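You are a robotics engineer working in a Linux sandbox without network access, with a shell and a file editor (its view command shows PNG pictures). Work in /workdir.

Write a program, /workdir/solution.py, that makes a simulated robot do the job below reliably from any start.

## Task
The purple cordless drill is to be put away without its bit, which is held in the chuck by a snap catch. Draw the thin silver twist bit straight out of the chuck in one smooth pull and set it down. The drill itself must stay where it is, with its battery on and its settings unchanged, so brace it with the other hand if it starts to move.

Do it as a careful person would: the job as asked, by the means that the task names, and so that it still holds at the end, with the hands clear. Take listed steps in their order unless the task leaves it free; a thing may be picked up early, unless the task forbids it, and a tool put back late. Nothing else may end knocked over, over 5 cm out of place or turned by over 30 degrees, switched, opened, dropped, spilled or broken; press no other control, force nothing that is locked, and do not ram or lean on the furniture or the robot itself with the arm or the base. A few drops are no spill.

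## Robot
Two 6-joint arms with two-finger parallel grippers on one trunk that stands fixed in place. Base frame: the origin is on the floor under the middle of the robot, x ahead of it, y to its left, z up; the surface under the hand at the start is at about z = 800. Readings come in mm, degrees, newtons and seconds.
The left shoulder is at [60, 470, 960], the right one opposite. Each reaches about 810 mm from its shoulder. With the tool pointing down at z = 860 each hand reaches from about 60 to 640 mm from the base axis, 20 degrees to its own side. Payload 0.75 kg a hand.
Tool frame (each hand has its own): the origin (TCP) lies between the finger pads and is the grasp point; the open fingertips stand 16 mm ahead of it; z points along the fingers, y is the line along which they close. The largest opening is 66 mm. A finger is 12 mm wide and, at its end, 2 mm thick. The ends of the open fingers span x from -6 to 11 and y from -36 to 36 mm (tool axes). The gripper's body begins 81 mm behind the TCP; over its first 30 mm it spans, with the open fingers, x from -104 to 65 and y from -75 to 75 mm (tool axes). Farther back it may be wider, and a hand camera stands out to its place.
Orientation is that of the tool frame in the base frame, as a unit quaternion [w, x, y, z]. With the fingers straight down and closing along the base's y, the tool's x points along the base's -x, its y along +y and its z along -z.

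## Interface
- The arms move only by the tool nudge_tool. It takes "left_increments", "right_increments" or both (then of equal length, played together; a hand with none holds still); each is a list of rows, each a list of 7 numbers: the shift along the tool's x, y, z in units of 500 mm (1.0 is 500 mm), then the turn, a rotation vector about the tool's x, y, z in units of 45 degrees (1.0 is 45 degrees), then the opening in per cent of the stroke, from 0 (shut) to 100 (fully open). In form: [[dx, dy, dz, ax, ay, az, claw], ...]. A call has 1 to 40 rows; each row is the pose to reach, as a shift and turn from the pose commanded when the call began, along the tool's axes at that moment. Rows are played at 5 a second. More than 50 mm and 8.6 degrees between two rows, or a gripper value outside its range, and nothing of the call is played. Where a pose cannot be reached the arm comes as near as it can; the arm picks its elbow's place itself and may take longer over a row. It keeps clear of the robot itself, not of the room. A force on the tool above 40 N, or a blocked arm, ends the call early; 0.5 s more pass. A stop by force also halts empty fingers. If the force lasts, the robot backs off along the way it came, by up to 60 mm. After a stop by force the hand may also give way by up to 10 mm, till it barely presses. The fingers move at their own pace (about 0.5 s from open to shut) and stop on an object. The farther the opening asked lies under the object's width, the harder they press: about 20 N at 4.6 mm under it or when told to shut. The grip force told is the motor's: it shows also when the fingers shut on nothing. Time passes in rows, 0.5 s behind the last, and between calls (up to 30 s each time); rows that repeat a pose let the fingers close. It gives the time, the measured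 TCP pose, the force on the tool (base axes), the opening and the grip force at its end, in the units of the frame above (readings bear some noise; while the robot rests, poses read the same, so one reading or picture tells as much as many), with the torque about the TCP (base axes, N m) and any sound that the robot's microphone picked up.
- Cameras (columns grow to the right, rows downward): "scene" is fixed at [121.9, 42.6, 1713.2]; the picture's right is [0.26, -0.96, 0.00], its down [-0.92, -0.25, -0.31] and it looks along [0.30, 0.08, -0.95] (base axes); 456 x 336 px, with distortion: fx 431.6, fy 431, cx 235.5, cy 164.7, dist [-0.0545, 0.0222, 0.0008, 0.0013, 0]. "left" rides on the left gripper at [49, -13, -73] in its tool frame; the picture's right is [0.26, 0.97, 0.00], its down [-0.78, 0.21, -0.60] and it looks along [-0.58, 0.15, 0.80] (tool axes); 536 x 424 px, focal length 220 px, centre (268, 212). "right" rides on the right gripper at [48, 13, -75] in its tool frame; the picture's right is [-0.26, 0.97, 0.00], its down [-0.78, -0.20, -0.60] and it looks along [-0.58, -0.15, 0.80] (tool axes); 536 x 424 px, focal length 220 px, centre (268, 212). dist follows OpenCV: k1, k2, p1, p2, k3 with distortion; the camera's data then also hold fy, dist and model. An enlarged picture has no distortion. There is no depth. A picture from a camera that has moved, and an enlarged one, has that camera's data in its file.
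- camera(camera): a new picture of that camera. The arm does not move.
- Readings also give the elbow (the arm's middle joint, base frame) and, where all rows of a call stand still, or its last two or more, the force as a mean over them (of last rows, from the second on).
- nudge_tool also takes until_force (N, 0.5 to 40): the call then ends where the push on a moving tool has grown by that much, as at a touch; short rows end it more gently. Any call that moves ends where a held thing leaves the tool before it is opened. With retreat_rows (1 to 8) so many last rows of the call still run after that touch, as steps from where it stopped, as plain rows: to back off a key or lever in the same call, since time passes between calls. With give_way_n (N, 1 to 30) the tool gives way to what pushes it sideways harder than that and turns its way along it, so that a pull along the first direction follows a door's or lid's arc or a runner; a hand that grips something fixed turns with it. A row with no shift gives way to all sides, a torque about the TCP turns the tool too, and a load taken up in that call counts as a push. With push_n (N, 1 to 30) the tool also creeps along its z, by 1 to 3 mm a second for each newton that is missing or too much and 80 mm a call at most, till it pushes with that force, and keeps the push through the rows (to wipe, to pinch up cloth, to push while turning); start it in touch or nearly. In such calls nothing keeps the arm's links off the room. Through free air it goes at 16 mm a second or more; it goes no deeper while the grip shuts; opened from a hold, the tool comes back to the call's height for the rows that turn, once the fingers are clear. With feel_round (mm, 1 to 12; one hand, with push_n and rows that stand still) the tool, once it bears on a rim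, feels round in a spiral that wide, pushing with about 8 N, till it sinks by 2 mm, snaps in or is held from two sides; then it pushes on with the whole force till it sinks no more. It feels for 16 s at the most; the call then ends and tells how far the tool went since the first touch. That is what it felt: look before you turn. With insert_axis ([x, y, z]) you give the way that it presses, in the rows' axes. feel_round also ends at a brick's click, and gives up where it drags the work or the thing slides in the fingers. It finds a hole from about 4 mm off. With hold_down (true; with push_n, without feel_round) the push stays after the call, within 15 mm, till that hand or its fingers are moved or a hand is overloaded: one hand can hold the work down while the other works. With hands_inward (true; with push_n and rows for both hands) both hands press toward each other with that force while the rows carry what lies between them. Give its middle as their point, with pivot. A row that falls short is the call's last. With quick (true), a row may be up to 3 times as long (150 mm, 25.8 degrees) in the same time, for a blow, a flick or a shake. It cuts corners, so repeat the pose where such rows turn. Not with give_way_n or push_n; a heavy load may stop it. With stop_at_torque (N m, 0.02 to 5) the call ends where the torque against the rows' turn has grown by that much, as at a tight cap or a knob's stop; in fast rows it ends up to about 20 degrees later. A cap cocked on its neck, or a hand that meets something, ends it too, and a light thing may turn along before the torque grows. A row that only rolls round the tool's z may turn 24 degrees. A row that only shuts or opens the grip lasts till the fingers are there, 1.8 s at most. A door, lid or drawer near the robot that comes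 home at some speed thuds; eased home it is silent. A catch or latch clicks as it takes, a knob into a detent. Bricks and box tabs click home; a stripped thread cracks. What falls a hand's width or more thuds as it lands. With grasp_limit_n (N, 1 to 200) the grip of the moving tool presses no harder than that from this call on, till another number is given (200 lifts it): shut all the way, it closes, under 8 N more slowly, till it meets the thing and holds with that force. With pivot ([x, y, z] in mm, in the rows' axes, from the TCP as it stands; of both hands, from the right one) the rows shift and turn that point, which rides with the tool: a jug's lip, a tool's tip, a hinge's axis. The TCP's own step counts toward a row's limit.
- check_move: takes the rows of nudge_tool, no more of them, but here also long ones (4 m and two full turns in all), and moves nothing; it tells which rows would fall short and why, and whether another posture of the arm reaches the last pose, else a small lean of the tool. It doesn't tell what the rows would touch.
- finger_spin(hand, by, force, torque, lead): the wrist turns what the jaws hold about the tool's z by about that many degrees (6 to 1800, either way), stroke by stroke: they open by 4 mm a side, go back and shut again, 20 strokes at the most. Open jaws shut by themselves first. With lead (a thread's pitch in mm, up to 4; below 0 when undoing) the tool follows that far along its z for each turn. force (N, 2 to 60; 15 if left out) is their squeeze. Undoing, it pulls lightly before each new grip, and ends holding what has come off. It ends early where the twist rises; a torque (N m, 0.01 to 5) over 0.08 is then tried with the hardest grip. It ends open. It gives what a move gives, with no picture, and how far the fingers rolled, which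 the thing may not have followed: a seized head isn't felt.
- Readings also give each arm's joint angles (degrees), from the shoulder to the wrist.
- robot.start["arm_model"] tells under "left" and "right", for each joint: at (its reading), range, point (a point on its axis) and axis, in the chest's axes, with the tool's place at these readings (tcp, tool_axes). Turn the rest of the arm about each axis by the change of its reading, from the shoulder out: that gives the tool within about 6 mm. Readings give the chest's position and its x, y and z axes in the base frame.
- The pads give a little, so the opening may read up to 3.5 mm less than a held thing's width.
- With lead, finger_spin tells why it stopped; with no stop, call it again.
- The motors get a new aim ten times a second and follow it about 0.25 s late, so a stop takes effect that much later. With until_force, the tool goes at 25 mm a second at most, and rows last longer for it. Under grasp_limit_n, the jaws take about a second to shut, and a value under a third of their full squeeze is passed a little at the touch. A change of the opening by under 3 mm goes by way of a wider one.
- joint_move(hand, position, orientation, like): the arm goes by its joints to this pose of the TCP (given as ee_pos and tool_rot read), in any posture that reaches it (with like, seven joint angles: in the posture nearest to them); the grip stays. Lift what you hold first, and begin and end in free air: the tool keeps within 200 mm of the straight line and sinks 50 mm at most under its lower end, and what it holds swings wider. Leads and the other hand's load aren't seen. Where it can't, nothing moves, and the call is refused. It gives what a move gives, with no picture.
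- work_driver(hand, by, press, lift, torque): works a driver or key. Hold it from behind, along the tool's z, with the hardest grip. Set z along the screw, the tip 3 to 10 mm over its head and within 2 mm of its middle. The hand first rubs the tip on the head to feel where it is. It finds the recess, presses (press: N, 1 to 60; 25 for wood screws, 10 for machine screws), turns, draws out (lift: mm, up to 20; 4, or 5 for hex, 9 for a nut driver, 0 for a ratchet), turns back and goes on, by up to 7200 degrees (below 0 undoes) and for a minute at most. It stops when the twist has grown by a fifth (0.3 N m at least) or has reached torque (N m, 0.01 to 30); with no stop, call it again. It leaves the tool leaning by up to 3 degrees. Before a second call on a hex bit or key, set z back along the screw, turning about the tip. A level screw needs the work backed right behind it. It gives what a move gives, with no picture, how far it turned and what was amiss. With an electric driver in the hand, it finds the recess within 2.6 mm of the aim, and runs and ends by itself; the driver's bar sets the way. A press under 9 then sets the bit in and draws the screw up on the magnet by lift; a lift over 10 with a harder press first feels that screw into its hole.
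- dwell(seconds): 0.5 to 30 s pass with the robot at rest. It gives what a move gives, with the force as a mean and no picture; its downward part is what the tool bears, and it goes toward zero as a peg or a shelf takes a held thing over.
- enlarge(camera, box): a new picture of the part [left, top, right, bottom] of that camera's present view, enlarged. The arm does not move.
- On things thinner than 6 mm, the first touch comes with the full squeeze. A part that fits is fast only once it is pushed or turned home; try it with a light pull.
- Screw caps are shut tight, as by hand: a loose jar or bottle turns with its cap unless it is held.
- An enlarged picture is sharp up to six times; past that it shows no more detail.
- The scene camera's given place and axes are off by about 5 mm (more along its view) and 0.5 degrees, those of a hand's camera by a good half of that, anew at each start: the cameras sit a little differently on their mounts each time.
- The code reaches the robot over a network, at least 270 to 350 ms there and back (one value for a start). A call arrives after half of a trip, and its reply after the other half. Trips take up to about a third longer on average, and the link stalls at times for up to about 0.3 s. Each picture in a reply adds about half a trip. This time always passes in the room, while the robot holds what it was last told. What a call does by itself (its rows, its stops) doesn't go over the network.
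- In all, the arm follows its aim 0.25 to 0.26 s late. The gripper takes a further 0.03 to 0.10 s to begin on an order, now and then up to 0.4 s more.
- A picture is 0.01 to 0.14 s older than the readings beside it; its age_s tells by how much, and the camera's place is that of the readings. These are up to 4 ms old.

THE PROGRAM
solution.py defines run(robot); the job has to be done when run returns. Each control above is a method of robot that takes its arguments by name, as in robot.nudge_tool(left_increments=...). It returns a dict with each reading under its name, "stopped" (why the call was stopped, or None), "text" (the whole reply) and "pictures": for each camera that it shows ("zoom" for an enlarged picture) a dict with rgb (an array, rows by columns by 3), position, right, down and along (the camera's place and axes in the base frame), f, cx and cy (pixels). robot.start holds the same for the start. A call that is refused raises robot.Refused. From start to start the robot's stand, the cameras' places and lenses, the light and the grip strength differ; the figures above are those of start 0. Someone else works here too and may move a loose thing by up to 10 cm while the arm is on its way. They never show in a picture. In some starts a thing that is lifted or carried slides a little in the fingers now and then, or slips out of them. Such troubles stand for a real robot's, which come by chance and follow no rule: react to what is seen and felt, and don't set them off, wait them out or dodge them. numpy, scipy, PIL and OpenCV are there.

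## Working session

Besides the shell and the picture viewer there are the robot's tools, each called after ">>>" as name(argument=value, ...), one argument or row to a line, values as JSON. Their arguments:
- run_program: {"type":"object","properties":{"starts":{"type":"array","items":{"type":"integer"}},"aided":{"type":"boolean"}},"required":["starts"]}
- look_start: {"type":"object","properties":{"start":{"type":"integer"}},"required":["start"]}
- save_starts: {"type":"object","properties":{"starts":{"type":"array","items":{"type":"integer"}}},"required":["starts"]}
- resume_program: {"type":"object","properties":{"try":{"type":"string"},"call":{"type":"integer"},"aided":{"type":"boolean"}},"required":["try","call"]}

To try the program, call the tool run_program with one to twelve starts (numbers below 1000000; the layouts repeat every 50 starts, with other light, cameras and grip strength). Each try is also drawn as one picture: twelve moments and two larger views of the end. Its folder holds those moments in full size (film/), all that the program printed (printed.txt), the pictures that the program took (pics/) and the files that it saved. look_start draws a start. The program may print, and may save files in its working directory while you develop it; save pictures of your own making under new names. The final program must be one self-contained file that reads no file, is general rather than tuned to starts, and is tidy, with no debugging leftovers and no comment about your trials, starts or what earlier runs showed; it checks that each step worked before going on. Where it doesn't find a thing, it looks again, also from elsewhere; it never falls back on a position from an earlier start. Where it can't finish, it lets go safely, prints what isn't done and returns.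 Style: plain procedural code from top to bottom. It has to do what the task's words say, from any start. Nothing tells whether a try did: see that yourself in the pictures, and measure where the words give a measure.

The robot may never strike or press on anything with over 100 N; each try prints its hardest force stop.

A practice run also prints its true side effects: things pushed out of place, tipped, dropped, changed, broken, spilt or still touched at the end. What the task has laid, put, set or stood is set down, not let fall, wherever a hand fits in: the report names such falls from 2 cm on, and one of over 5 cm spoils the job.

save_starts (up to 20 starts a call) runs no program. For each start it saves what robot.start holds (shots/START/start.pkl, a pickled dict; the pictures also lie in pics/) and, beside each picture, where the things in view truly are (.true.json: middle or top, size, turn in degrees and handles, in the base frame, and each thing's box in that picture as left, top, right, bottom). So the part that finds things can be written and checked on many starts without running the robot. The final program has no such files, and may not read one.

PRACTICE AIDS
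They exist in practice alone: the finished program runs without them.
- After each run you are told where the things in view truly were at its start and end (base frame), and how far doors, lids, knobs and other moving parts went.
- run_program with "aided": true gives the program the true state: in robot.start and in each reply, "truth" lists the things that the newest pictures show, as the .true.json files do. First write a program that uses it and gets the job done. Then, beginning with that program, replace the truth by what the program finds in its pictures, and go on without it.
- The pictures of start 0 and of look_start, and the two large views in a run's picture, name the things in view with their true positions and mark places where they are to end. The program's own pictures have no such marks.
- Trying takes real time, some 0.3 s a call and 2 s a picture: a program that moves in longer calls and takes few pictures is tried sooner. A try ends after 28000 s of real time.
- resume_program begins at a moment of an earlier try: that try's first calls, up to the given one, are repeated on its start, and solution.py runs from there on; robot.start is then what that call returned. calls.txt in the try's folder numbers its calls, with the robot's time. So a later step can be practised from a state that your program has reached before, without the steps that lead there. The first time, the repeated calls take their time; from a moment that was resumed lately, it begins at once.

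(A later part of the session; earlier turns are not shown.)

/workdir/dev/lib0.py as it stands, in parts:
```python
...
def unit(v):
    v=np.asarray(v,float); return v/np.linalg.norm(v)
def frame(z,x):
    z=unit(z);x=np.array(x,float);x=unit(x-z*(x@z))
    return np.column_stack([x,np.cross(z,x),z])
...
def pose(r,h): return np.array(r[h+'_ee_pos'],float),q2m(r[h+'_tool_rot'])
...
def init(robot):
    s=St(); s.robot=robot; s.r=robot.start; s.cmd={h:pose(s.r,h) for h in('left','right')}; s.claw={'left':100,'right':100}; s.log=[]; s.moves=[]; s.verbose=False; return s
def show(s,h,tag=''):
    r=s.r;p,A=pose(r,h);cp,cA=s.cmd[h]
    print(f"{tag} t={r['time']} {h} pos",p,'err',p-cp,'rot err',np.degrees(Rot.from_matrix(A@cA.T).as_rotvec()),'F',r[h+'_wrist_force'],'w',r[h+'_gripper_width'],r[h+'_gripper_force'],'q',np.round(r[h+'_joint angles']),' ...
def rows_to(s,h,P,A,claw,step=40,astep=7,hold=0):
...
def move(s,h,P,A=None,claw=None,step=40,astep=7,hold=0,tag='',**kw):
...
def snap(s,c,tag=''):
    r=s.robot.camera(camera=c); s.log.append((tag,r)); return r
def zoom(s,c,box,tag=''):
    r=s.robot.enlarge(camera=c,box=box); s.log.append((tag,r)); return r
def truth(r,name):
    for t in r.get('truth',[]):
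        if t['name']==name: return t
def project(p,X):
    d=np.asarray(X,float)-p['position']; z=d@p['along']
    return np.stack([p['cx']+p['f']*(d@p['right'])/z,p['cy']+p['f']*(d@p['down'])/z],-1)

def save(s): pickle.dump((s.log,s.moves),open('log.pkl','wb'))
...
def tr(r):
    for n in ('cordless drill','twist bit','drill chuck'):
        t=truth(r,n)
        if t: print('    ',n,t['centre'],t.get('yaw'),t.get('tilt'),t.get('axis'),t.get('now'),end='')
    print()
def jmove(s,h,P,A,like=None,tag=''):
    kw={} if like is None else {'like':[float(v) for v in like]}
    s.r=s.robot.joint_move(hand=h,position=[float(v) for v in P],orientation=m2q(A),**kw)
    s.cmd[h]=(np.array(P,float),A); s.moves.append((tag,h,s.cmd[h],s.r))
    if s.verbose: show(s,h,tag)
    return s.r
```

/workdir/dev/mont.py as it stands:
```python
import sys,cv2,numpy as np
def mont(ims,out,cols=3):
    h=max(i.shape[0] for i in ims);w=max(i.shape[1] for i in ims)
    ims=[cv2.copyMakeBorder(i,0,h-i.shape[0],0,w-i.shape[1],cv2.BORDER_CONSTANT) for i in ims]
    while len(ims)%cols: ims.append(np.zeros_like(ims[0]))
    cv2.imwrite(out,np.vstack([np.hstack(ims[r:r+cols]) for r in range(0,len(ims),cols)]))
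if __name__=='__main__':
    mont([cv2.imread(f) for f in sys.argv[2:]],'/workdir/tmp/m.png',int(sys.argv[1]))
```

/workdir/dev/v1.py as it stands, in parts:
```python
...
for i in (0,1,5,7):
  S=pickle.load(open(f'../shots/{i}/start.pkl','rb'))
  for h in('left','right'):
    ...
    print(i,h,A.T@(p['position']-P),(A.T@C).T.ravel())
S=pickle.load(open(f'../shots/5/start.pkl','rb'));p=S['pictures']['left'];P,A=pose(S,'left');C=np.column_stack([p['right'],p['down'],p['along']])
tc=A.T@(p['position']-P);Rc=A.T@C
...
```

>>> run_program(
  starts=[5],
  aided=true,
)

```text
start 5: the program ran to its end; ended at 23 s after 16 calls; force stops 0; side effects: none; picture: runs/009_start5/film.png
truly, at the start (base frame, mm): drill chuck middle [466.0, 90.0, 963.0], turned to -0.0 degrees (shut 0.0, open 360.0); drill clutch ring middle [465.0, 83.0, 933.0], turned to 300.0 degrees (shut 0.0, open 300.0); drill trigger middle [466.0, 121.0, 897.0], slid to -0.0 (shut 0.0, open 8.0); drill direction switch middle [470.0, 100.0, 887.0], slid to -4.0 (shut -4.0, open 4.0); drill gear switch middle [464.0, 37.0, 898.0], slid to 0.0 (shut 0.0, open 10.0); cordless drill middle [465.0, 123.0, 862.0], turned -92.0 degrees; drill battery middle [470.0, 239.0, 859.0], turned -92.0 degrees; battery latch middle [508.0, 234.0, 889.0], turned to -0.0 degrees (shut 0.0, open 10.0); guitar tone knob middle [620.0, -133.0, 853.0], turned to 150.0 degrees (shut 0.0, open 300.0); guitar volume knob middle [648.0, -149.0, 853.0], turned to 0.0 degrees (shut 0.0, open 300.0)
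truly, at the end (base frame, mm): drill chuck middle [466.0, 90.0, 963.0], turned to -0.0 degrees (shut 0.0, open 360.0); twist bit middle [466.0, 100.0, 1001.0], turned -92.0 degrees; drill clutch ring middle [465.0, 83.0, 933.0], turned to 300.0 degrees (shut 0.0, open 300.0); drill trigger middle [466.0, 121.0, 897.0], slid to -0.0 (shut 0.0, open 8.0); drill direction switch middle [470.0, 100.0, 887.0], slid to -4.0 (shut -4.0, open 4.0); cordless drill middle [465.0, 123.0, 862.0], turned -92.0 degrees; drill gear switch middle [464.0, 37.0, 898.0], slid to 0.0 (shut 0.0, open 10.0); battery latch middle [508.0, 234.0, 889.0], turned to -0.0 degrees (shut 0.0, open 10.0); drill battery middle [470.0, 239.0, 859.0], turned -92.0 degrees; guitar tone knob middle [620.0, -133.0, 853.0], turned to 150.0 degrees (shut 0.0, open 300.0); guitar volume knob middle [648.0, -149.0, 853.0], turned to 0.0 degrees (shut 0.0, open 300.0); parts tray middle [772.0, 224.0, 820.0], turned -93.0 degrees; pickup selector switch middle [677.0, -163.0, 858.0], turned to -28.0 degrees (shut -28.0, open 28.0)
truly, parts that move: drill chuck turns from 0 (shut) to 360 (open) degrees: -0 at the start, -0 to -0 on the way, -0 at the end; drill clutch ring turns from 0 (shut) to 300 (open) degrees: 300 at the start, 300 to 300 on the way, 300 at the end; drill trigger slides from 0 (shut) to 8 (open) mm: -0 at the start, -0 to -0 on the way, -0 at the end; drill direction switch slides from -4 (shut) to 4 (open) mm: -4 at the start, -4 to -4 on the way, -4 at the end; drill gear switch slides from 0 (shut) to 10 (open) mm: 0 at the start, 0 to 0 on the way, 0 at the end; battery latch turns from 0 (shut) to 10 (open) degrees: -0 at the start, -0 to -0 on the way, -0 at the end; guitar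 tone knob turns from 0 (shut) to 300 (open) degrees: 150 at the start, 150 to 150 on the way, 150 at the end; guitar volume knob turns from 0 (shut) to 300 (open) degrees: 0 at the start, 0 to 0 on the way, 0 at the end
right away t=1.9 right pos [ 251.6 -297.1 1099.1] err [ 1.6  2.9 -0.9] rot err [0.5 0.1 0.1] F [8.1, 7.5, 6.5] w 66.3 0.1 q [ 42. -18.   0. 102.   0.  97.  42.] stop None
45 t=4.2 left pos [ 400.5  157.7 1093.5] err [  2.1  -3.2 -15.9] rot err [1.2 2.  0. ] F [11.8, -11.6, 5.9] w 66.1 0.2 q [ 43.  -6.   0. 101.  -0.  43.   1.] stop None
90 t=6.7 left pos [ 402.   157.8 1095.1] err [  3.6  -3.1 -14.3] rot err [1.5 1.6 0.2] F [12.6, -8.6, -0.7] w 66.1 0.1 q [ 43.  -9.   0. 132.   1. -31.  -1.] stop None
A t=8.1 left pos [ 399.3  161.1 1108.7] err [ 0.9  0.2 -0.7] rot err [ 0.6 -0.1  0.2] F [2.5, -0.7, 7.8] w 66.1 0.1 q [ 44.  -6.   0. 135.   5. -47.   7.] stop None
c100 t=9.7 left pos [ 398.9  161.3 1107.8] err [ 0.5  0.4 -1.6] rot err [ 0.6 -0.1  0.2] F [1.6, -0.1, 6.9] w 66.1 0.0 q [ 44.  -6.   0. 135.   5. -47.   7.] stop None
c70 t=12.3 left pos [ 398.5  161.  1107.1] err [ 0.1  0.1 -2.3] rot err [0.5 0.1 0.2] F [1.1, 0.9, 5.9] w 46.0 0.0 q [ 44.  -6.   0. 135.   5. -47.   7.] stop None
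c45 t=14.8 left pos [ 398.5  161.2 1106.7] err [ 0.1  0.3 -2.7] rot err [0.6 0.1 0.3] F [-0.1, 1.5, 3.7] w 29.9 0.1 q [ 44.  -6.   0. 135.   5. -47.   7.] stop None
c25 t=17.2 left pos [ 398.4  161.2 1106.2] err [-0.   0.3 -3.2] rot err [0.6 0.2 0.1] F [-0.9, 1.1, 2.8] w 16.9 0.1 q [ 44.  -6.   0. 135.   5. -47.   7.] stop None
c0 t=19.7 left pos [ 398.5  161.  1105.1] err [ 0.1  0.1 -4.3] rot err [0.7 0.3 0. ] F [-0.6, 1.1, 1.2] w 0.2 25.5 q [ 44.  -6.   0. 135.   5. -47.   7.] stop None
standoff t=22.1 left pos [412.1 147.9 997.8] err [-1.4 -0.2 -4.7] rot err [0.4 0.5 0.2] F [-4.5, 2.9, 7.7] w 65.6 0.0 q [ 44.  15.   0. 136.   4. -70.   9.] stop None
```

```bash
cd /workdir; python3 dev/mont.py 3 $(ls runs/009_start5/pics/*.png | grep -v 000_)
```

```text
(no output)
```

View /workdir/tmp/m.png

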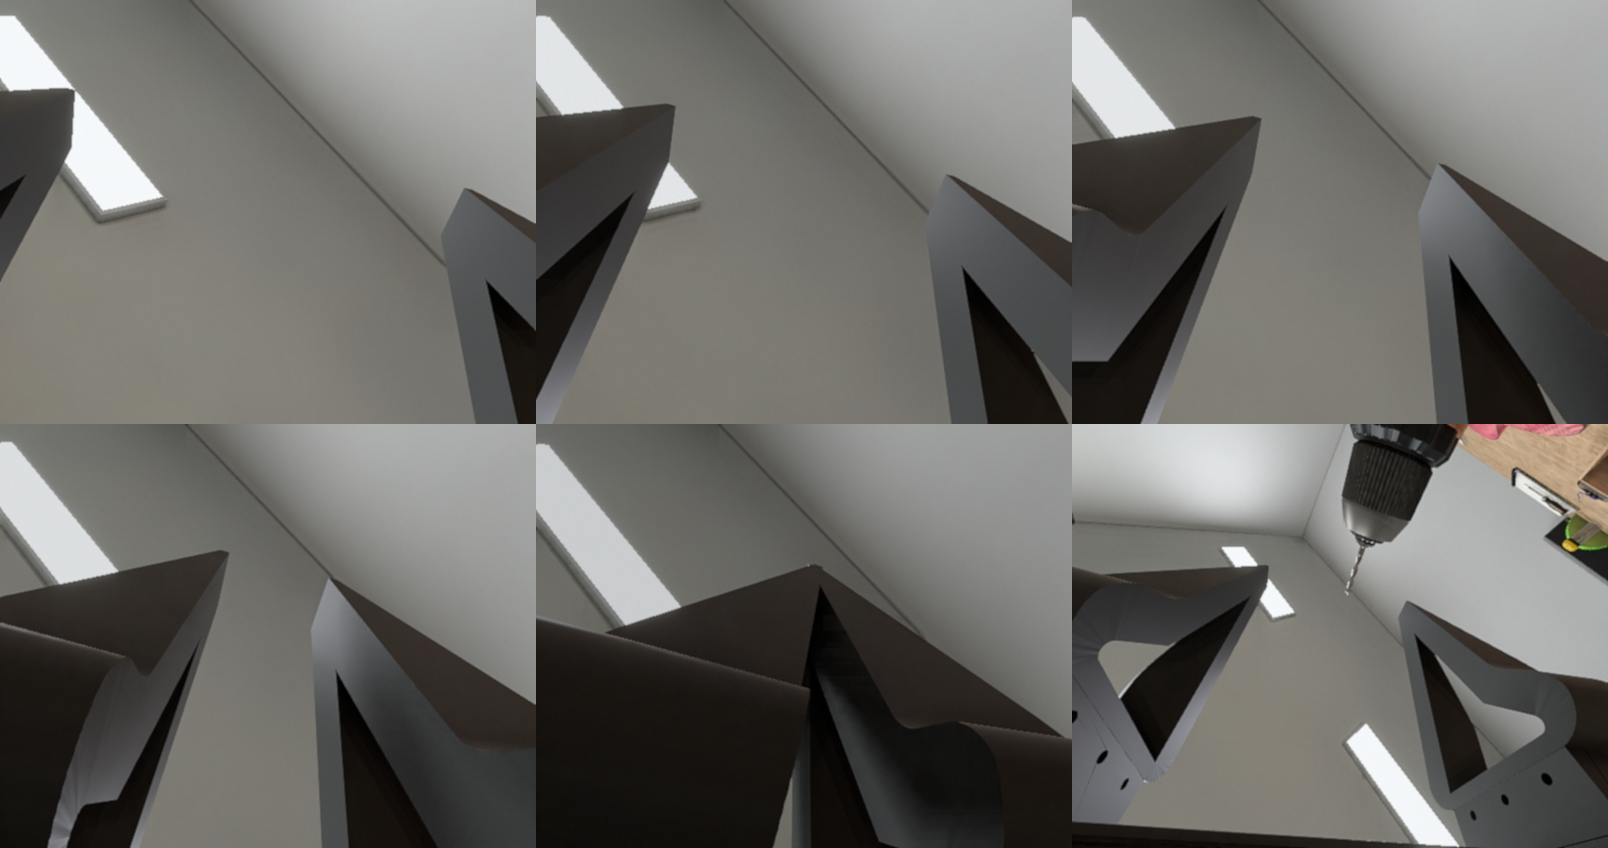

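```bash
cd /workdir/dev; cat > v5.py <<'E'
from lib0 import *
import cv2
from scipy.optimize import least_squares
np.set_printoptions(precision=2)
log,moves=pickle.load(open('../runs/009_start5/log.pkl','rb'))
def edges(g,U,n,w):
    k=np.arange(-w-1,w+1.01,.25);t=np.stack([-n[:,1],n[:,0]],1)
    pr=0
    for o in (-3,-1.5,0,1.5,3):
        X=(U[:,None]+n[:,None]*k[None,:,None]+t[:,None]*o).astype(np.float32)
        pr=pr+cv2.remap(g,X[...,0],X[...,1],cv2.INTER_CUBIC,borderMode=cv2.BORDER_REPLICATE)/5
    G=np.linalg.norm(pr[:,8:]-pr[:,:-8],axis=2);kk=k[4:-4]
    i=np.argmax(G*np.exp(-(kk/w)**2*.5),1)
    ok=(U[:,0]>3)&(U[:,1]>3)&(U[:,0]<g.shape[1]-3)&(U[:,1]<g.shape[0]-3)
    return U+n*kk[i,None],ok
def intool(p,r,h):
    P,A=pose(r,h);q=dict(p);q['position']=A.T@(p['position']-P)
    for k in('right','down','along'):q[k]=A.T@p[k]
    return q
def model(g,w):
    xa,za,xb,zb,fx,ox,oy,th,dl=g;P=[];T=[]
    for s in(-1,1):
        y=s*(w/2+dl)
        for a,b in (([xa,y,za],[xb,y,zb]),([xb,y,zb],[xb+fx,y,zb-30]),([xa,y+s*th,za],[xa+ox,y+s*(th+oy),za-25])):
            a=np.array(a);b=np.array(b)
            for f in np.linspace(.15,.85,8):P.append(a+f*(b-a));T.append(b-a)
    return np.array(P),np.array(T)
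S=pickle.load(open('../shots/5/start.pkl','rb'));c0=intool(S['pictures']['left'],S,'left')
Z=[]
for (tag,r),(t2,h,c,m) in zip(log[:4],moves[4:8]):
    p=dict(r['pictures']['zoom']);p.update({k:c0[k] for k in('position','right','down','along')});Z.append((p,m['left_gripper_width']))
pts=[[(74,91),(71,148),(465,188),(441,235)],[(139,106),(133,161),(411,175),(390,223)],[(189,119),(180,172),(367,164),(346,214)]]
def f(x):
    r=[]
    for (p,w),q in zip(Z,pts):
        X=np.array([[x[0],-w/2,x[1]],[x[2],-w/2,x[3]],[x[0],w/2,x[1]],[x[2],w/2,x[3]]])-[0,x[4],0]
        r.append((project(p,X)-q).ravel())
    return np.concatenate(r)
s=least_squares(f,[8,16,-4,16,0]);print(s.x,abs(s.fun).max())
g=np.r_[s.x[:4],-8,8,12,1.5,0];dy=s.x[4]
for w_ in (40,30,20,12,6,3,3):
    M=[]
    for p,w in Z:
        P,T=model(g,w);P=P-[0,dy,0];U=project(p,P);t=project(p,P+T*.01)-U;t/=np.linalg.norm(t,axis=1)[:,None];n=np.stack([t[:,1],-t[:,0]],1)
        M.append((n,*edges(cv2.GaussianBlur(np.sqrt(p['rgb'].astype(np.float32)),(0,0),.8),U,n,w_)))
    def f(x): return np.concatenate([((project(p,model(x[:9],w)[0]-[0,x[9],0])-E)*n).sum(1)*ok for (p,w),(n,E,ok) in zip(Z,M)]+[(x[:9]-g)*np.array([1,1,1,1,0,0,0,1,10])*(1 if w_>6 else .05)])
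    s=least_squares(f,np.r_[g,dy],loss='cauchy',f_scale=max(.5,w_/6));g=s.x[:9];dy=s.x[9];print(s.x,np.percentile(abs(s.fun),[50,90]))
D=[]
for i in range(50):
  S=pickle.load(open(f'../shots/{i}/start.pkl','rb'))
  for h in ('left','right'):
    p=intool(S['pictures'][h],S,h);w=S[h+'_gripper_width'];d=np.zeros(3)
    G=cv2.GaussianBlur(np.sqrt(p['rgb'].astype(np.float32)),(0,0),.8)
    P,T=model(g,w)
    for w_ in (14,10,6,3,2):
        U=project(p,P+d);t=project(p,P+d+T*.01)-U;t/=np.linalg.norm(t,axis=1)[:,None];n=np.stack([t[:,1],-t[:,0]],1)
        E,ok=edges(G,U,n,w_)
        s=least_squares(lambda d:((project(p,P+d)-E)*n).sum(1),d,loss='cauchy',f_scale=max(.4,w_/5));d=s.x
    D.append(np.r_[d,p['position']-d,np.percentile(abs(s.fun),75)])
D=np.array(D)
for k in(0,1):print(np.median(D[k::2],0),D[k::2].std(0))
print(D[10])
E
python3 v5.py
```

```text
[ 8.46 20.97 -1.55 21.52  3.28] 1.3541471761400317
[ 7.56 23.29 -6.7  23.74 18.2   4.47 11.01  1.94  0.46  3.22] [ 0.88 15.7 ]
[ 7.77 22.9  -2.13 20.91  8.63  5.28  9.96  1.64  0.15  3.32] [ 0.64 16.92]
[ 8.09 21.99 -5.1  21.53 12.51  5.12 10.29  1.69  0.1   3.37] [0.37 6.  ]
[ 8.04 22.24 -5.88 21.3  13.8   5.08 10.36  1.63  0.08  3.37] [0.42 5.39]
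[ 8.1  22.08 -5.23 21.16 12.62  5.05 10.47  1.63  0.04  3.38] [0.32 3.97]
[ 8.15 21.8  -5.05 21.34 12.15  5.1  10.39  1.8  -0.    3.38] [0.23 2.36]
[ 8.15 21.71 -5.11 21.42 12.15  5.11 10.3   1.91 -0.02  3.38] [0.18 2.01]
[  0.39  -0.8   -6.14  47.96 -12.58 -68.78   0.52] [2.15 1.93 4.5  2.03 1.8  4.4  0.23]
[  0.84  -0.59  -5.37  47.67  13.61 -68.61   0.5 ] [2.61 1.74 3.02 2.59 1.63 2.95 0.22]
[  0.16  -3.54  -0.71  48.06 -10.96 -74.22   0.48]
```

```bash
cd /workdir/dev; cat >> v5.py <<'E'
from mont import mont
ims=[]
for p,w in Z[:3]:
    im=p['rgb'][:,:,::-1].copy()
    for u in project(p,model(g,w)[0]-[0,dy,0]):cv2.circle(im,tuple(np.round(u).astype(int)),1,(0,255,0),-1)
    ims.append(im[50:])
mont(ims,'../tmp/m.png',3)
print(np.round(D[0:40:2,:3].T,1))
E
sed -i 's/g=np.r_\[s.x\[:4\],-8,8,12,1.5,0\]/g=np.r_[s.x[:4],3,5,10.3,1.9,0]/; s/for w_ in (40,30,20,12,6,3,3)/for w_ in (20,12,12,6,3,3)/' v5.py; python3 v5.py | tail -8
```

```text
[ 8.19 21.65 -6.66 21.36 14.6   5.08 10.39  1.87 -0.02  3.39] [0.22 2.47]
[ 8.18 21.64 -6.54 21.49 14.31  5.12 10.32  1.88 -0.02  3.39] [0.23 2.31]
[  0.43  -0.78  -6.19  47.91 -12.54 -68.73   0.67] [2.2  1.88 3.65 1.87 1.68 3.51 0.25]
[  0.92  -0.6   -5.42  47.48  13.62 -68.57   0.59] [2.51 1.74 3.01 2.53 1.63 2.95 0.2 ]
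[  0.18  -3.55  -0.76  48.04 -10.94 -74.17   0.53]
[[  0.8   2.2  -0.3  -2.7   2.2   0.2  -3.6  -1.3   3.7   3.5  -2.    2.   -1.   -0.   -1.6  -1.5   1.8   4.6   1.9   0.3]
 [  0.6   2.3  -2.7  -2.    0.9  -3.6   1.4  -3.2  -3.   -1.1   1.2   1.5   0.7  -3.2  -5.4   1.9  -2.2  -0.5   0.3  -0.4]
 [  4.7  -6.8  -6.8  -5.9  -9.7  -0.8  -6.6  -0.6  -4.1 -13.   -1.5  -7.   -6.4  -2.1  -6.1  -2.6  -9.1 -10.6  -0.3  -6.7]]
```

View /workdir/tmp/m.png

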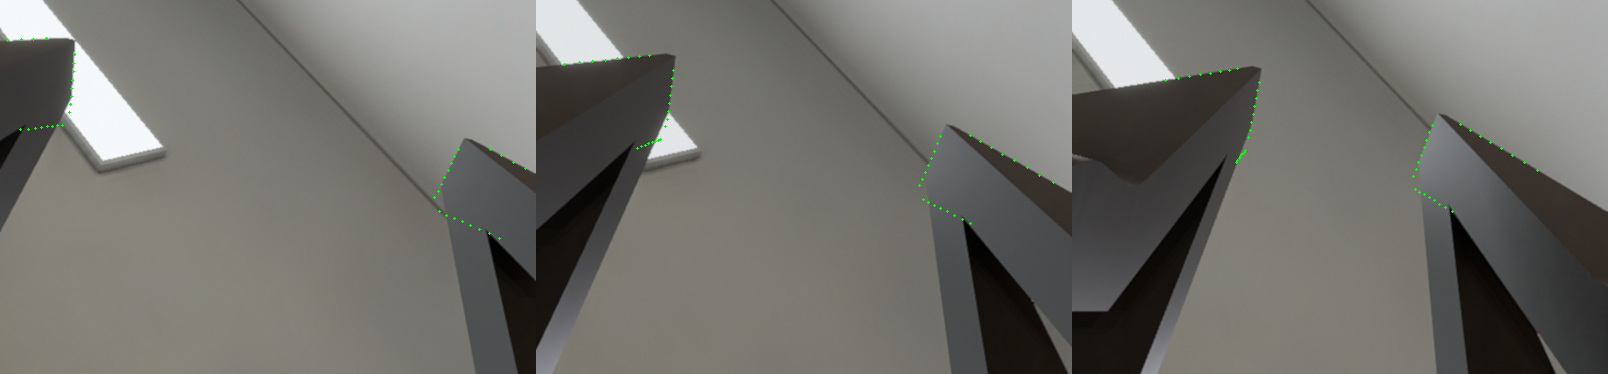

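```bash
cd /workdir/dev; python3 - <<'E'
s=open('v5.py').read()
s=s.replace("g=np.r_[s.x[:4],3,5,10.3,1.9,0];dy=s.x[4]","""g=np.r_[s.x[:4],3,5,10.3,1.9,0];dy=s.x[4]
p,w=Z[0]
def ff(x):
    r=[]
    for sg,q in((-1,(0,282)),(1,(475,423))):
        a=project(p,[g[2],sg*w/2-dy,g[3]]);b=project(p,[g[2]+x[0],sg*w/2-dy,g[3]-30]);t=unit(b-a);r.append(t[0]*(q[1]-a[1])-t[1]*(q[0]-a[0]))
    return r
ss=least_squares(ff,[-5]);print(ss.x,ss.fun);g[4]=ss.x[0]""").replace("(20,12,12,6,3,3)","(8,6,3,3)")
open('v5.py','w').write(s)
E
python3 v5.py
```

```text
[ 8.46 20.97 -1.55 21.52  3.28] 1.3541471761400317
[-5.72] [6.62 3.31]
[ 8.18 21.77 -2.01 21.93 -3.16  5.06 10.37  1.73  0.06  3.38] [0.25 3.39]
[ 8.13 21.84 -2.04 22.03 -3.26  5.09 10.35  1.76  0.08  3.37] [0.27 2.84]
[ 8.18 21.59 -1.93 21.77 -3.04  5.06 10.47  1.9   0.    3.38] [0.12 2.27]
[ 8.19 21.55 -1.93 21.73 -3.    5.13 10.24  1.96 -0.01  3.38] [0.19 2.22]
[  0.25  -0.82  -6.24  48.   -12.57 -68.69   0.32] [2.4  1.9  4.02 2.06 1.72 3.89 0.32]
[  0.96  -0.52  -5.34  47.58  13.48 -68.65   0.31] [2.54 1.72 3.13 2.51 1.6  3.06 0.22]
[  0.04  -3.54  -0.48  48.18 -10.95 -74.45   0.26]
[[  0.7   2.2  -0.4  -2.8   2.2   0.   -3.6  -1.3   3.6   3.3  -2.1   1.9  -1.1  -0.   -1.7  -1.5   1.5   4.6   7.4   0.3]
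 [  0.6   2.2  -2.8  -2.1   0.8  -3.5   1.3  -3.   -3.   -1.1   1.2   1.5   0.6  -3.3  -5.4   1.8  -2.2  -0.5   0.8  -0.5]
 [  4.9  -6.7  -6.6  -5.9  -9.7  -0.5  -6.6  -0.9  -3.8 -12.7  -1.2  -6.8  -6.3  -1.9  -5.9  -2.5  -8.9 -10.6 -16.2  -6.5]]
```

```bash
cd /workdir/dev; cat >> v5.py <<'E'
for (p,w),(n,E,ok) in zip(Z,M):
    r=((project(p,model(g,w)[0]-[0,dy,0])-E)*n).sum(1)*ok
    print(np.round(r.reshape(6,8)[:,[0,3,7]].ravel(),1))
E
python3 v5.py | tail -4
```

```text
[ 0.2  0.2  0.2  0.  -0.  -0.  -0.6 -0.3  0.   0.2 -0.  -0.   0.5  3.  -1.  -0.2 -0.2  0. ]
[ 0.  -0.2 -0.2  1.   2.8  3.   0.2 -0.5 -0.4 -0.1 -0.  -0.   0.2  1.5  3.   0.  -0.2  0. ]
[ 0.   0.  -0.2  1.3  3.  -1.   0.2  0.  -0.1 -0.1 -0.1 -0.1 -0.3 -0.3  0.2  0.   0.  -0.3]
[ 0.1 -0.2 -0.4  1.3  0.1 -0.2 -0.   0.   0.2  0.2  0.2 -0.1 -0.6 -1.3 -2.6  0.  -0.  -0. ]
```

View /workdir/tmp/m.png

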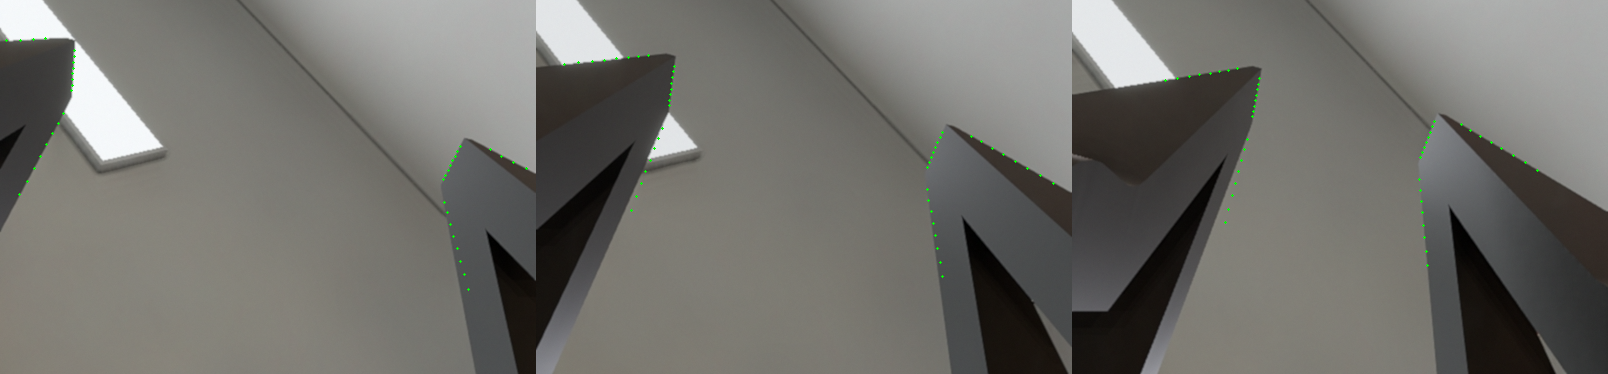

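```bash
cd /workdir/dev; python3 - <<'E'
s=open('v5.py').read()
s=s.replace("y=s*(w/2+dl)","y=s*(w/2)").replace("[xb+fx,y,zb-30]","[xb+fx,y+s*dl,zb-30]").replace("[1,1,1,1,0,0,0,1,10]","[1,1,1,1,0,0,0,1,0]").replace("g[4]=ss.x[0]","g[4]=-5.5;g[8]=1.2").replace("(8,6,3,3)","(8,8,6,6,3,3)")
open('v5.py','w').write(s)
E
python3 v5.py | tail -11
```

```text
[  8.1   21.67  -1.76  21.81 -10.3    5.14  10.19   2.11   2.8    3.34] [0.03 0.28]
[  0.33  -0.73  -6.08  47.85 -12.48 -68.84   0.25] [2.26 1.85 3.76 1.94 1.72 3.63 0.3 ]
[  0.92  -0.59  -5.38  47.63  13.63 -68.61   0.24] [2.64 1.74 3.09 2.61 1.63 3.02 0.15]
[  0.17  -3.46  -0.7   48.05 -11.03 -74.23   0.25]
[[  0.8   4.   -0.3  -2.7   2.2   0.2  -3.6  -0.2   3.7   3.5  -2.    2.   -1.    0.1  -1.6  -1.5   1.7   4.6   3.3   0.4]
 [  0.7  -0.   -2.6  -2.    0.8  -3.5   1.4  -2.6  -2.9  -1.    1.3   1.6   0.7  -3.1  -5.3   1.9  -2.1  -0.4   0.1  -0.5]
 [  4.8 -11.1  -6.7  -5.8  -9.7  -0.7  -6.5  -2.8  -4.  -12.8  -1.4  -7.   -6.5  -2.2  -6.1  -2.5  -8.9 -10.5  -4.   -6.6]]
[ 0.5  0.5  0.5 -0.3 -0.5 -0.  -0.5 -0.   0.   0.   0.  -0.  -0.   0.   0.4 -0.  -0.2  0. ]
[ 0.2  0.2 -0.   0.2 -0.3 -0.5  0.3 -0.3 -0.3  0.  -0.  -0.  -0.   0.  -0.2 -0.  -0.2 -0.2]
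[ 0.2  0.2 -0.  -0.  -0.   0.  -0.  -0.  -0.2  0.  -0.  -0.  -0.  -0.2 -0.4 -0.   0.  -0.2]
[ 0.2 -0.  -0.3 -0.3  0.   0.  -0.   0.   0.3  0.3  0.2  0.2 -0.  -0.2 -0.7 -0.   0.   0. ]
```

```bash
cd /workdir/dev; cat > vis.py <<'E'
import cv2
from scipy.optimize import least_squares

BIT_OUT = 35.0


def in_tool(pic, mount):
    """A hand camera's picture with the camera's place given in the tool frame."""
    return {**pic, **mount}


def mount_of(pic, place, axes):
    mount = {k: axes.T @ pic[k] for k in ("right", "down", "along")}
    mount["position"] = axes.T @ (pic["position"] - place)
    return mount


def shade(pic, blur):
    return cv2.GaussianBlur(np.sqrt(pic["rgb"].astype(np.float32).mean(axis=2)), (0, 0), blur)


def sample(image, uv):
    uv = uv.astype(np.float32)
    return cv2.remap(image, uv[..., 0], uv[..., 1], cv2.INTER_LINEAR, borderMode=cv2.BORDER_REPLICATE)


def inside(pic, uv, margin=3):
    h, w = pic["rgb"].shape[:2]
    return (uv[..., 0] > margin) & (uv[..., 0] < w - margin) & (uv[..., 1] > margin) & (uv[..., 1] < h - margin)


def outline_pixels(pic, outline):
    """Pixels of an outline and its normals there, which point to the brighter side."""
    points, tangents, outward = outline
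    uv = project(pic, points)
    t = project(pic, points + 0.1 * tangents) - uv
    n = np.column_stack([t[:, 1], -t[:, 0]]) / np.linalg.norm(t, axis=1)[:, None]
    return uv, n * np.sign(((project(pic, points + 0.1 * outward) - uv) * n).sum(axis=1))[:, None]


def best_shift(pic, outlines, span):
    """Slides each outline over the picture; gives the best one's index and its shift in pixels."""
    k = 150.0 / pic["f"]
    small = cv2.GaussianBlur(cv2.resize(shade(pic, 0.5 / k), None, fx=k, fy=k), (0, 0), 0.7)
    s = int(span * k)
    gx, gy = (np.pad(cv2.Sobel(small, cv2.CV_32F, a, 1 - a) / 8, 2 * s + 1) for a in (1, 0))
    best = (-np.inf, 0, np.zeros(2))
    for i, outline in enumerate(outlines):
        uv, normals = outline_pixels(pic, outline)
        score = np.zeros((2 * s + 1, 2 * s + 1), np.float32)
        for (u, v), n in zip(np.round((uv + 0.5) * k - 0.5).astype(int) + s + 1, normals.astype(np.float32)):
            if 0 <= u < gx.shape[1] - 2 * s and 0 <= v < gx.shape[0] - 2 * s:
                x, y = gx[v:v + 2 * s + 1, u:u + 2 * s + 1], gy[v:v + 2 * s + 1, u:u + 2 * s + 1]
                score += np.clip(x * n[0] + y * n[1] - np.abs(x * n[1] - y * n[0]), 0, 0.45)
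        v, u = np.unravel_index(score.argmax(), score.shape)
        if score[v, u] > best[0]:
            best = (score[v, u], i, np.array([u - s, v - s]) / k)
    return best[1:]


def fit_outline(pic, outline_at, x, prior):
    """Moves the parameters x till the outline lies on edges; gives them and the share of it that does."""
    image = shade(pic, 0.9)
    px = pic["f"] / 220.0
    for reach in (5, 4, 3, 2, 1.5, 1.5):
        uv, n = outline_pixels(pic, outline_at(x))
        steps = np.arange(-reach * px - 1, reach * px + 1.01, 0.25)
        across = uv[:, None] + n[:, None] * steps[:, None]
        side = np.column_stack([-n[:, 1], n[:, 0]])[:, None]
        profile = np.mean([sample(image, across + side * o) for o in (-2, -1, 0, 1, 2)], axis=0)
        rise, steps = profile[:, 8:] - profile[:, :-8], steps[4:-4]
        at = np.argmax(rise * np.exp(-0.5 * (steps / (reach * px)) ** 2), axis=1)
        seen = inside(pic, uv) & (rise[np.arange(len(at)), at] > 0.15)
        edge = uv + n * steps[at, None]

        def misfit(y):
            return np.r_[((project(pic, outline_at(y)[0]) - edge) * n).sum(axis=1) * seen / px, prior(y)]

        fit = least_squares(misfit, x, loss="cauchy", f_scale=reach / 4, max_nfev=8)
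        x = fit.x
    return x, np.mean(seen & (np.abs(fit.fun[:len(seen)]) < 0.7))


def shifted(pic, point, shift):
    """The point at the same depth that shows so many pixels away."""
    depth = (point - pic["position"]) @ pic["along"]
    return point + (pic["right"] * shift[0] + pic["down"] * shift[1]) * depth / pic["f"]


def finger_outline(width, offset):
    points, tangents, outward = [], [], []
    for s in (-1, 1):
        y = s * width / 2
        near, far = np.array([8.7, y, 16.0]), np.array([-1.2, y, 16.1])
        back = near + [0, 2.1 * s, 0]
        for a, b, out in ((near, far, [0, 0, 1]), (far, far + [-10.3, 2.8 * s, -30], [-1, 0, 0]),
                          (back, back + [5.1, 10.2 * s, -25], [0, s, 0.4])):
            for f in np.linspace(0.15, 0.85, 8):
                points.append(a + f * (b - a) + offset)
                tangents.append(unit(b - a))
                outward.append(out)
    return np.array(points), np.array(tangents), np.array(outward, float)


def find_fingers(pic, width):
    """How far from their given place the fingers show, in the tool frame, and how well they fit."""
    tip = np.array([4.0, 0, 16])
    guesses = [unit(tip - pic["position"]) * d for d in np.arange(-12, 12.1, 1.5)]
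    i, shift = best_shift(pic, [finger_outline(width, g) for g in guesses], 0.12 * pic["f"])
    x = shifted(pic, tip + guesses[i], shift) - tip
    return fit_outline(pic, lambda y: finger_outline(width, y), x, lambda y: y * 0.01)


def chuck_outline(nose, axis, eye):
    """The sides of the chuck's sleeve and cone and the cone's two rims, as seen from the eye."""
    height = (eye - nose) @ axis
    u = eye - nose - height * axis
    distance = np.linalg.norm(u)
    u = u / distance
    v = np.cross(axis, u)
    points, tangents, outward = [], [], []
    for ta, ra, tb, rb, count in ((-44.3, 22.3, -22.3, 21.7, 10), (-22.3, 21.5, -8.7, 16.1, 8)):
        slope = (rb - ra) / (tb - ta)
        c = np.clip((ra + slope * (height - ta)) / distance, -0.99, 0.99)
        f = np.linspace(0.12, 0.88, count)[:, None]
        for s in (-1, 1):
            e = c * u + s * np.sqrt(1 - c * c) * v
            points.append(nose + axis * (ta + f * (tb - ta)) + e * (ra + f * (rb - ra)))
            tangents.append(np.tile(axis + slope * e, (count, 1)))
            outward.append(np.tile(e, (count, 1)))
    for t, r, angles in ((-22.3, 21.5, np.linspace(-60, 60, 12)), (-8.7, 16.1, [-72, -64, -56, -48, 48, 56, 64, 72])):
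        a = np.radians(angles)[:, None]
        e = np.cos(a) * u + np.sin(a) * v
        points.append(nose + axis * t + e * r)
        tangents.append(np.cos(a) * v - np.sin(a) * u)
        outward.append(np.tile(axis, (len(a), 1)))
    return np.vstack(points), np.vstack(tangents), np.vstack(outward)


def find_chuck(pic, nose, axis, doubt):
    """The chuck's nose and axis, sought within doubt (mm) of a guess, and how well it fits."""
    eye = pic["position"]
    sight = unit(nose - eye)
    side = unit(np.cross(axis, sight))
    ahead = np.cross(side, axis)
    distance = np.linalg.norm(nose - eye)
    scales = np.exp(np.arange(-1, 1.01, 1 / max(2, round(doubt / distance / 0.03))) * doubt / distance)
    guesses = [(eye + (nose - eye) * k, lean) for k in scales for lean in (-0.09, 0, 0.09)]
    outlines = [chuck_outline(n, unit(axis + side * lean), eye) for n, lean in guesses]
    i, shift = best_shift(pic, outlines, doubt / distance * pic["f"])
    middle = guesses[i][0] - 22 * axis
    x = np.r_[shifted(pic, middle, shift) + 22 * axis, guesses[i][1], 0]

    def axis_at(y):
        return unit(axis + side * y[3] + ahead * y[4])

    x, share = fit_outline(pic, lambda y: chuck_outline(y[:3], axis_at(y), eye), x, lambda y: y[3:] * [1, 6])
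    return x[:3], axis_at(x), share


def bit_share(pic, root, axis, start, end):
    """The share of a stretch of a line along which something as thin as the bit stands out."""
    points = root + axis * np.linspace(start, end, 24)[:, None]
    side = unit(np.cross(axis, root - pic["position"]))
    image = shade(pic, 0.7)
    cut = np.arange(-5, 5.01, 0.25)
    profile = sample(image, project(pic, points[:, None] + side * cut[:, None]))
    left, right = profile[:, cut < -3].mean(axis=1), profile[:, cut > 3].mean(axis=1)
    core = profile[:, np.abs(cut) < 1.8]
    stands_out = np.maximum(np.minimum(left, right) - core.min(axis=1), core.max(axis=1) - np.maximum(left, right))
    return np.mean((stands_out > 0.5) & inside(pic, project(pic, points)))
E
cat > t1.py <<'E'
exec(open('lib0.py').read());exec(open('vis.py').read())
import time
np.set_printoptions(precision=2)
S=pickle.load(open('../shots/5/start.pkl','rb'));mount=mount_of(S['pictures']['left'],*pose(S,'left'))
log,moves=pickle.load(open('../runs/009_start5/log.pkl','rb'))
for (tag,r),m in zip(log,moves[4:]):
    p=in_tool(list(r['pictures'].values())[0],mount);t=time.time();print(tag,find_fingers(p,m[3]['left_gripper_width']),round(time.time()-t,2))
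N0=np.array([466,98,992.]);ax=unit([.0085,.245,.9695])
L=log[-1:]+pickle.load(open('../runs/007_start5/log.pkl','rb'))[0][4:]+pickle.load(open('../runs/006_start5/log.pkl','rb'))[:-1:3]
for tag,r in L:
    p=list(r['pictures'].values())[0];t=time.time()
    n,a,sh=find_chuck(p,N0+[8,-9,3],ax,30);print(tag,round(p['f']),n-N0,np.degrees(a-ax),round(sh,2),round(bit_share(p,n,a,3,30),2),round(time.time()-t,2))
E
python3 t1.py
```

```text
c100 (array([-0.61, -3.35,  5.64]), np.float64(0.8125)) 0.29
c70 (array([-0.58, -3.33,  5.64]), np.float64(0.875)) 0.15
c45 (array([  6.19,  -2.81, -11.11]), np.float64(0.6875)) 0.15
c25 (array([ 3.05, -4.69, -4.38]), np.float64(0.6041666666666666)) 0.12
c0 (array([ 6.1 , -3.44, -9.89]), np.float64(0.5208333333333334)) 0.14
 (array([-0.29, -3.62,  4.7 ]), np.float64(1.0)) 0.11
 220 [11.73  4.51  0.57] [-1.49 -0.94  0.22] 0.96 1.0 0.17
v60 220 [ 7.81 -2.63  2.76] [ 0.62 -0.68  0.16] 0.91 1.0 0.21
v60 519 [ 6.87 -1.55  3.67] [-0.65 -0.13  0.04] 0.91 1.0 0.25
v75 220 [9.57 1.68 4.55] [-2.3  -0.05 -0.01] 0.98 1.0 0.21
v75 519 [8.93 2.53 4.76] [-2.24  0.09 -0.05] 1.0 1.0 0.21
v90 220 [9.4  1.51 4.47] [-2.32 -0.07 -0.01] 0.98 1.0 0.23
v90 519 [8.81 2.25 4.7 ] [-2.27  0.14 -0.06] 1.0 1.0 0.21
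v90 220 [9.34 1.36 4.35] [-2.    0.13 -0.05] 0.93 1.0 0.23
v90 519 [8.94 1.99 4.69] [-1.96  0.23 -0.08] 0.95 1.0 0.2
v90 220 [12.17  0.54  4.01] [0. 0. 0.] 0.39 1.0 0.22
v90 519 [9.55 2.24 3.94] [0. 0. 0.] 0.14 0.83 0.23
near 220 [9.76 1.59 3.68] [0. 0. 0.] 0.14 1.0 0.28
near 519 [9.68 1.89 4.07] [0. 0. 0.] 0.05 0.62 0.31
 220 [ 7.61  6.81 -1.39] [ 0.21 -1.49  0.35] 0.84 1.0 0.4
 220 [10.12  4.8  -1.54] [ 0.86 -1.86  0.42] 0.86 1.0 0.34
 220 [10.31  4.82 -1.58] [ 0.87 -1.52  0.35] 0.84 1.0 0.4
 220 [ 9.11  5.09 -1.59] [ 0.61 -1.56  0.36] 0.82 1.0 0.45
```

```bash
cd /workdir/dev; python3 - <<'E'
s=open('vis.py').read()
s=s.replace('''        fit = least_squares(misfit, x, loss="cauchy", f_scale=reach / 4, max_nfev=8)
        x = fit.x
    return x, np.mean(seen & (np.abs(fit.fun[:len(seen)]) < 0.7))
''','''        r = misfit(x)
        slopes = np.column_stack([(misfit(x + 1e-3 * e) - r) * 1e3 for e in np.eye(len(x))])
        step = np.zeros(len(x))
        for _ in range(8):
            weight = 1 / np.sqrt(1 + ((r + slopes @ step) * 4 / reach) ** 2)
            weight[len(seen):] = 1
            step = -np.linalg.lstsq(slopes * weight[:, None], r * weight, rcond=None)[0]
        x = x + step
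    return x, np.mean(seen & (np.abs(misfit(x)[:len(seen)]) < 0.7))
''')
s=s.replace("((near, far, [0, 0, 1]), (far, far + [-10.3, 2.8 * s, -30], [-1, 0, 0]),","((near, far, [0, -s, 0]), (far, far + [-10.3, 2.8 * s, -30], [0, -s, 0]),").replace("[0, s, 0.4]","[1, 0, 0.6]")
s=s.replace("from scipy.optimize import least_squares\n","")
open('vis.py','w').write(s)
E
cat >> t1.py <<'E'
bad=[]
for i in range(50):
  S=pickle.load(open(f'../shots/{i}/start.pkl','rb'))
  for h in ('left','right'):
    d,sh=find_fingers(in_tool(S['pictures'][h],mount_of(S['pictures'][h],*pose(S,h))),S[h+'_gripper_width']);bad.append(np.r_[d,sh])
bad=np.array(bad);print(bad.mean(0),bad.std(0),bad.min(0),bad.max(0),np.sort(bad[:,3])[:10])
E
python3 t1.py
```

```text
c100 (array([-0.61, -3.35,  5.64]), np.float64(0.8125)) 0.09
c70 (array([-0.58, -3.33,  5.65]), np.float64(0.875)) 0.08
c45 (array([  6.2 ,  -2.81, -11.14]), np.float64(0.6875)) 0.08
c25 (array([-0.32, -3.36,  5.02]), np.float64(0.7916666666666666)) 0.07
c0 (array([-0.92, -1.61,  3.4 ]), np.float64(0.4583333333333333)) 0.05
 (array([-0.29, -3.63,  4.69]), np.float64(1.0)) 0.05
 220 [11.77  4.48  0.57] [-1.48 -0.96  0.23] 0.96 1.0 0.12
v60 220 [ 7.8  -2.61  2.76] [ 0.67 -0.72  0.17] 0.89 1.0 0.15
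v60 519 [ 6.83 -1.5   3.7 ] [-0.71 -0.08  0.02] 0.91 1.0 0.14
v75 220 [9.54 1.72 4.57] [-2.38  0.02 -0.03] 0.98 1.0 0.14
v75 519 [8.93 2.52 4.76] [-2.21  0.09 -0.05] 1.0 1.0 0.16
v90 220 [9.37 1.54 4.49] [-2.4  -0.03 -0.02] 0.98 1.0 0.18
v90 519 [8.81 2.26 4.7 ] [-2.28  0.17 -0.07] 1.0 1.0 0.19
v90 220 [9.28 1.41 4.35] [-1.93  0.1  -0.04] 0.93 1.0 0.15
v90 519 [8.94 1.98 4.68] [-1.89  0.17 -0.06] 0.95 1.0 0.18
v90 220 [8.96 1.17 3.96] [-2.33  0.06 -0.04] 1.0 1.0 0.23
v90 519 [8.61 1.54 4.01] [-2.33  0.1  -0.05] 0.96 0.83 0.21
near 220 [8.56 0.87 3.87] [-2.45  0.11 -0.06] 1.0 1.0 0.26
near 519 [8.41 1.17 3.93] [-2.25  0.04 -0.04] 0.84 0.67 0.29
 220 [ 7.6   6.82 -1.37] [ 0.16 -1.5   0.36] 0.84 1.0 0.26
 220 [ 9.59  4.88 -1.65] [ 0.75 -1.49  0.34] 0.86 1.0 0.26
 220 [10.25  4.83 -1.57] [ 0.84 -1.49  0.34] 0.84 1.0 0.25
 220 [ 9.08  5.11 -1.59] [ 0.58 -1.51  0.35] 0.82 1.0 0.25
[ 0.31 -0.74 -0.18  0.97] [2.54 1.86 3.36 0.05] [ -7.69  -5.33 -10.56   0.67] [ 6.87  3.64 10.47  1.  ] [0.67 0.79 0.83 0.85 0.85 0.88 0.88 0.9  0.9  0.9 ]
```

```bash
cd /workdir/dev; cat >> lib0.py <<'E'
def align(s,robot,N,ax,GRIP,backs=(45,18,0,0,0)):
    mount=mount_of(robot.start['pictures']['left'],*pose(robot.start,'left'))
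    box=[130,10,430,247];d=None;doubt=30
    for k,back in enumerate(backs):
        pic=zoom(s,'left',box)['pictures']['zoom'];p=in_tool(pic,mount)
        if d is None:
            d,sh=find_fingers(p,s.r['left_gripper_width']);print('fingers',d,sh);mount['position']=mount['position']-d;p=in_tool(pic,mount)
        P,A=pose(s.r,'left')
        n,a,sh=find_chuck(p,A.T@(N-P),A.T@ax,doubt);doubt=10
        N=P+A@n;g=n+a*20
        print('chuck',g-GRIP,np.degrees(a[1:]),sh,bit_share(p,n,a,3,30),N)
        if k==len(backs)-1:break
        dR=frame(np.cross(-a,np.cross([0,0,1],-a)),-a)
        want=P+A@g-A@dR@(GRIP+[0,0,back]);cp,cA=s.cmd['left']
        move(s,'left',cp+want-P,cA@dR,claw=100 if back>20 else 35,hold=2,step=15,tag='servo')
    s.mount=mount
    return N
def approach(s,N,ax):
    G=N+ax*22;up=np.array([0,0,1.])
    d=unit(np.r_[G[:2]-[60,470],0]); h=unit(d-ax*(d@ax)); A=frame(h,-ax)
    P=G-h*90+[0,0,110]
    jmove(s,'left',P,frame(d*.7-up*.7,-up),[45,0,0,100,0,20,0],'45')
    jmove(s,'left',P,A,[45,0,0,130,0,-45,0],'90')
    move(s,'left',G-h*70,A,claw=100,hold=2,tag='standoff')
def sounds(r): return [l for l in r['text'].split('\n') if not l.startswith(('left','right','chest','time'))]
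E
cat > e5.py <<'E'
def run(robot):
    s=init(robot)
    ch=truth(robot.start,'drill chuck'); N=np.array(ch['pivot']); ax=unit([.0085,.245,.9695])
    move(s,'right',[250,-300,1100],tag='right away')
    approach(s,N,ax)
    align(s,robot,N,ax,np.array([3.8,0,9]))
    s.verbose=True
    P,A=s.cmd['left']
    move(s,'left',P,claw=0,hold=4,tag='shut');tr(snap(s,'left'))
    for k in range(1,9):
        r=move(s,'left',P+ax*6*k,hold=1,tag='pull'); print(sounds(r),end='')
        tr(snap(s,'left'))
        if r['stopped']:break
    save(s)
E
cat lib0.py vis.py e5.py > ../solution.py
```

```text
(no output)
```

>>> run_program(
  starts=[5],
  aided=true,
)

```text
start 5: the program crashed; ended at 5 s after 3 calls; force stops 0; side effects: none; picture: runs/010_start5/film.png
truly, at the start (base frame, mm): drill chuck middle [466.0, 90.0, 963.0], turned to -0.0 degrees (shut 0.0, open 360.0); drill clutch ring middle [465.0, 83.0, 933.0], turned to 300.0 degrees (shut 0.0, open 300.0); drill trigger middle [466.0, 121.0, 897.0], slid to -0.0 (shut 0.0, open 8.0); drill direction switch middle [470.0, 100.0, 887.0], slid to -4.0 (shut -4.0, open 4.0); drill gear switch middle [464.0, 37.0, 898.0], slid to 0.0 (shut 0.0, open 10.0); cordless drill middle [465.0, 123.0, 862.0], turned -92.0 degrees; drill battery middle [470.0, 239.0, 859.0], turned -92.0 degrees; battery latch middle [508.0, 234.0, 889.0], turned to -0.0 degrees (shut 0.0, open 10.0); guitar tone knob middle [620.0, -133.0, 853.0], turned to 150.0 degrees (shut 0.0, open 300.0); guitar volume knob middle [648.0, -149.0, 853.0], turned to 0.0 degrees (shut 0.0, open 300.0)
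truly, at the end (base frame, mm): drill chuck middle [466.0, 90.0, 963.0], turned to -0.0 degrees (shut 0.0, open 360.0); drill clutch ring middle [465.0, 83.0, 933.0], turned to 300.0 degrees (shut 0.0, open 300.0); drill trigger middle [466.0, 121.0, 897.0], slid to -0.0 (shut 0.0, open 8.0); drill direction switch middle [470.0, 100.0, 887.0], slid to -4.0 (shut -4.0, open 4.0); drill gear switch middle [464.0, 37.0, 898.0], slid to 0.0 (shut 0.0, open 10.0); cordless drill middle [465.0, 123.0, 862.0], turned -92.0 degrees; battery latch middle [508.0, 234.0, 889.0], turned to -0.0 degrees (shut 0.0, open 10.0); drill battery middle [470.0, 239.0, 859.0], turned -92.0 degrees; guitar tone knob middle [620.0, -133.0, 853.0], turned to 150.0 degrees (shut 0.0, open 300.0); hex key middle [731.0, 179.0, 806.0], turned -90.0 degrees
truly, parts that move: drill chuck turns from 0 (shut) to 360 (open) degrees: -0 at the start, -0 to -0 on the way, -0 at the end; drill clutch ring turns from 0 (shut) to 300 (open) degrees: 300 at the start, 300 to 300 on the way, 300 at the end; drill trigger slides from 0 (shut) to 8 (open) mm: -0 at the start, -0 to -0 on the way, -0 at the end; drill direction switch slides from -4 (shut) to 4 (open) mm: -4 at the start, -4 to -4 on the way, -4 at the end; drill gear switch slides from 0 (shut) to 10 (open) mm: 0 at the start, 0 to 0 on the way, 0 at the end; battery latch turns from 0 (shut) to 10 (open) degrees: -0 at the start, -0 to -0 on the way, -0 at the end; guitar tone knob turns from 0 (shut) to 300 (open) degrees: 150 at the start, 150 to 150 on the way, 150 at the end; guitar volume knob turns from 0 (shut) to 300 (open) degrees: 0 at the start, 0 to 0 on the way, 0 at the end
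Traceback (most recent call last):
  File "solution.py", line 265, in run
    approach(s,N,ax)
    ~~~~~~~~^^^^^^^^
  File "solution.py", line 82, in approach
    jmove(s,'left',P,A,[45,0,0,130,0,-45,0],'90')
    ~~~~~^^^^^^^^^^^^^^^^^^^^^^^^^^^^^^^^^^^^^^^^
  File "solution.py", line 56, in jmove
    s.r=s.robot.joint_move(hand=h,position=[float(v) for v in P],orientation=m2q(A),**kw)
        ~~~~~~~~~~~~~~~~~~^^^^^^^^^^^^^^^^^^^^^^^^^^^^^^^^^^^^^^^^^^^^^^^^^^^^^^^^^^^^^^^
Refused: it found no way there; nothing moved
```

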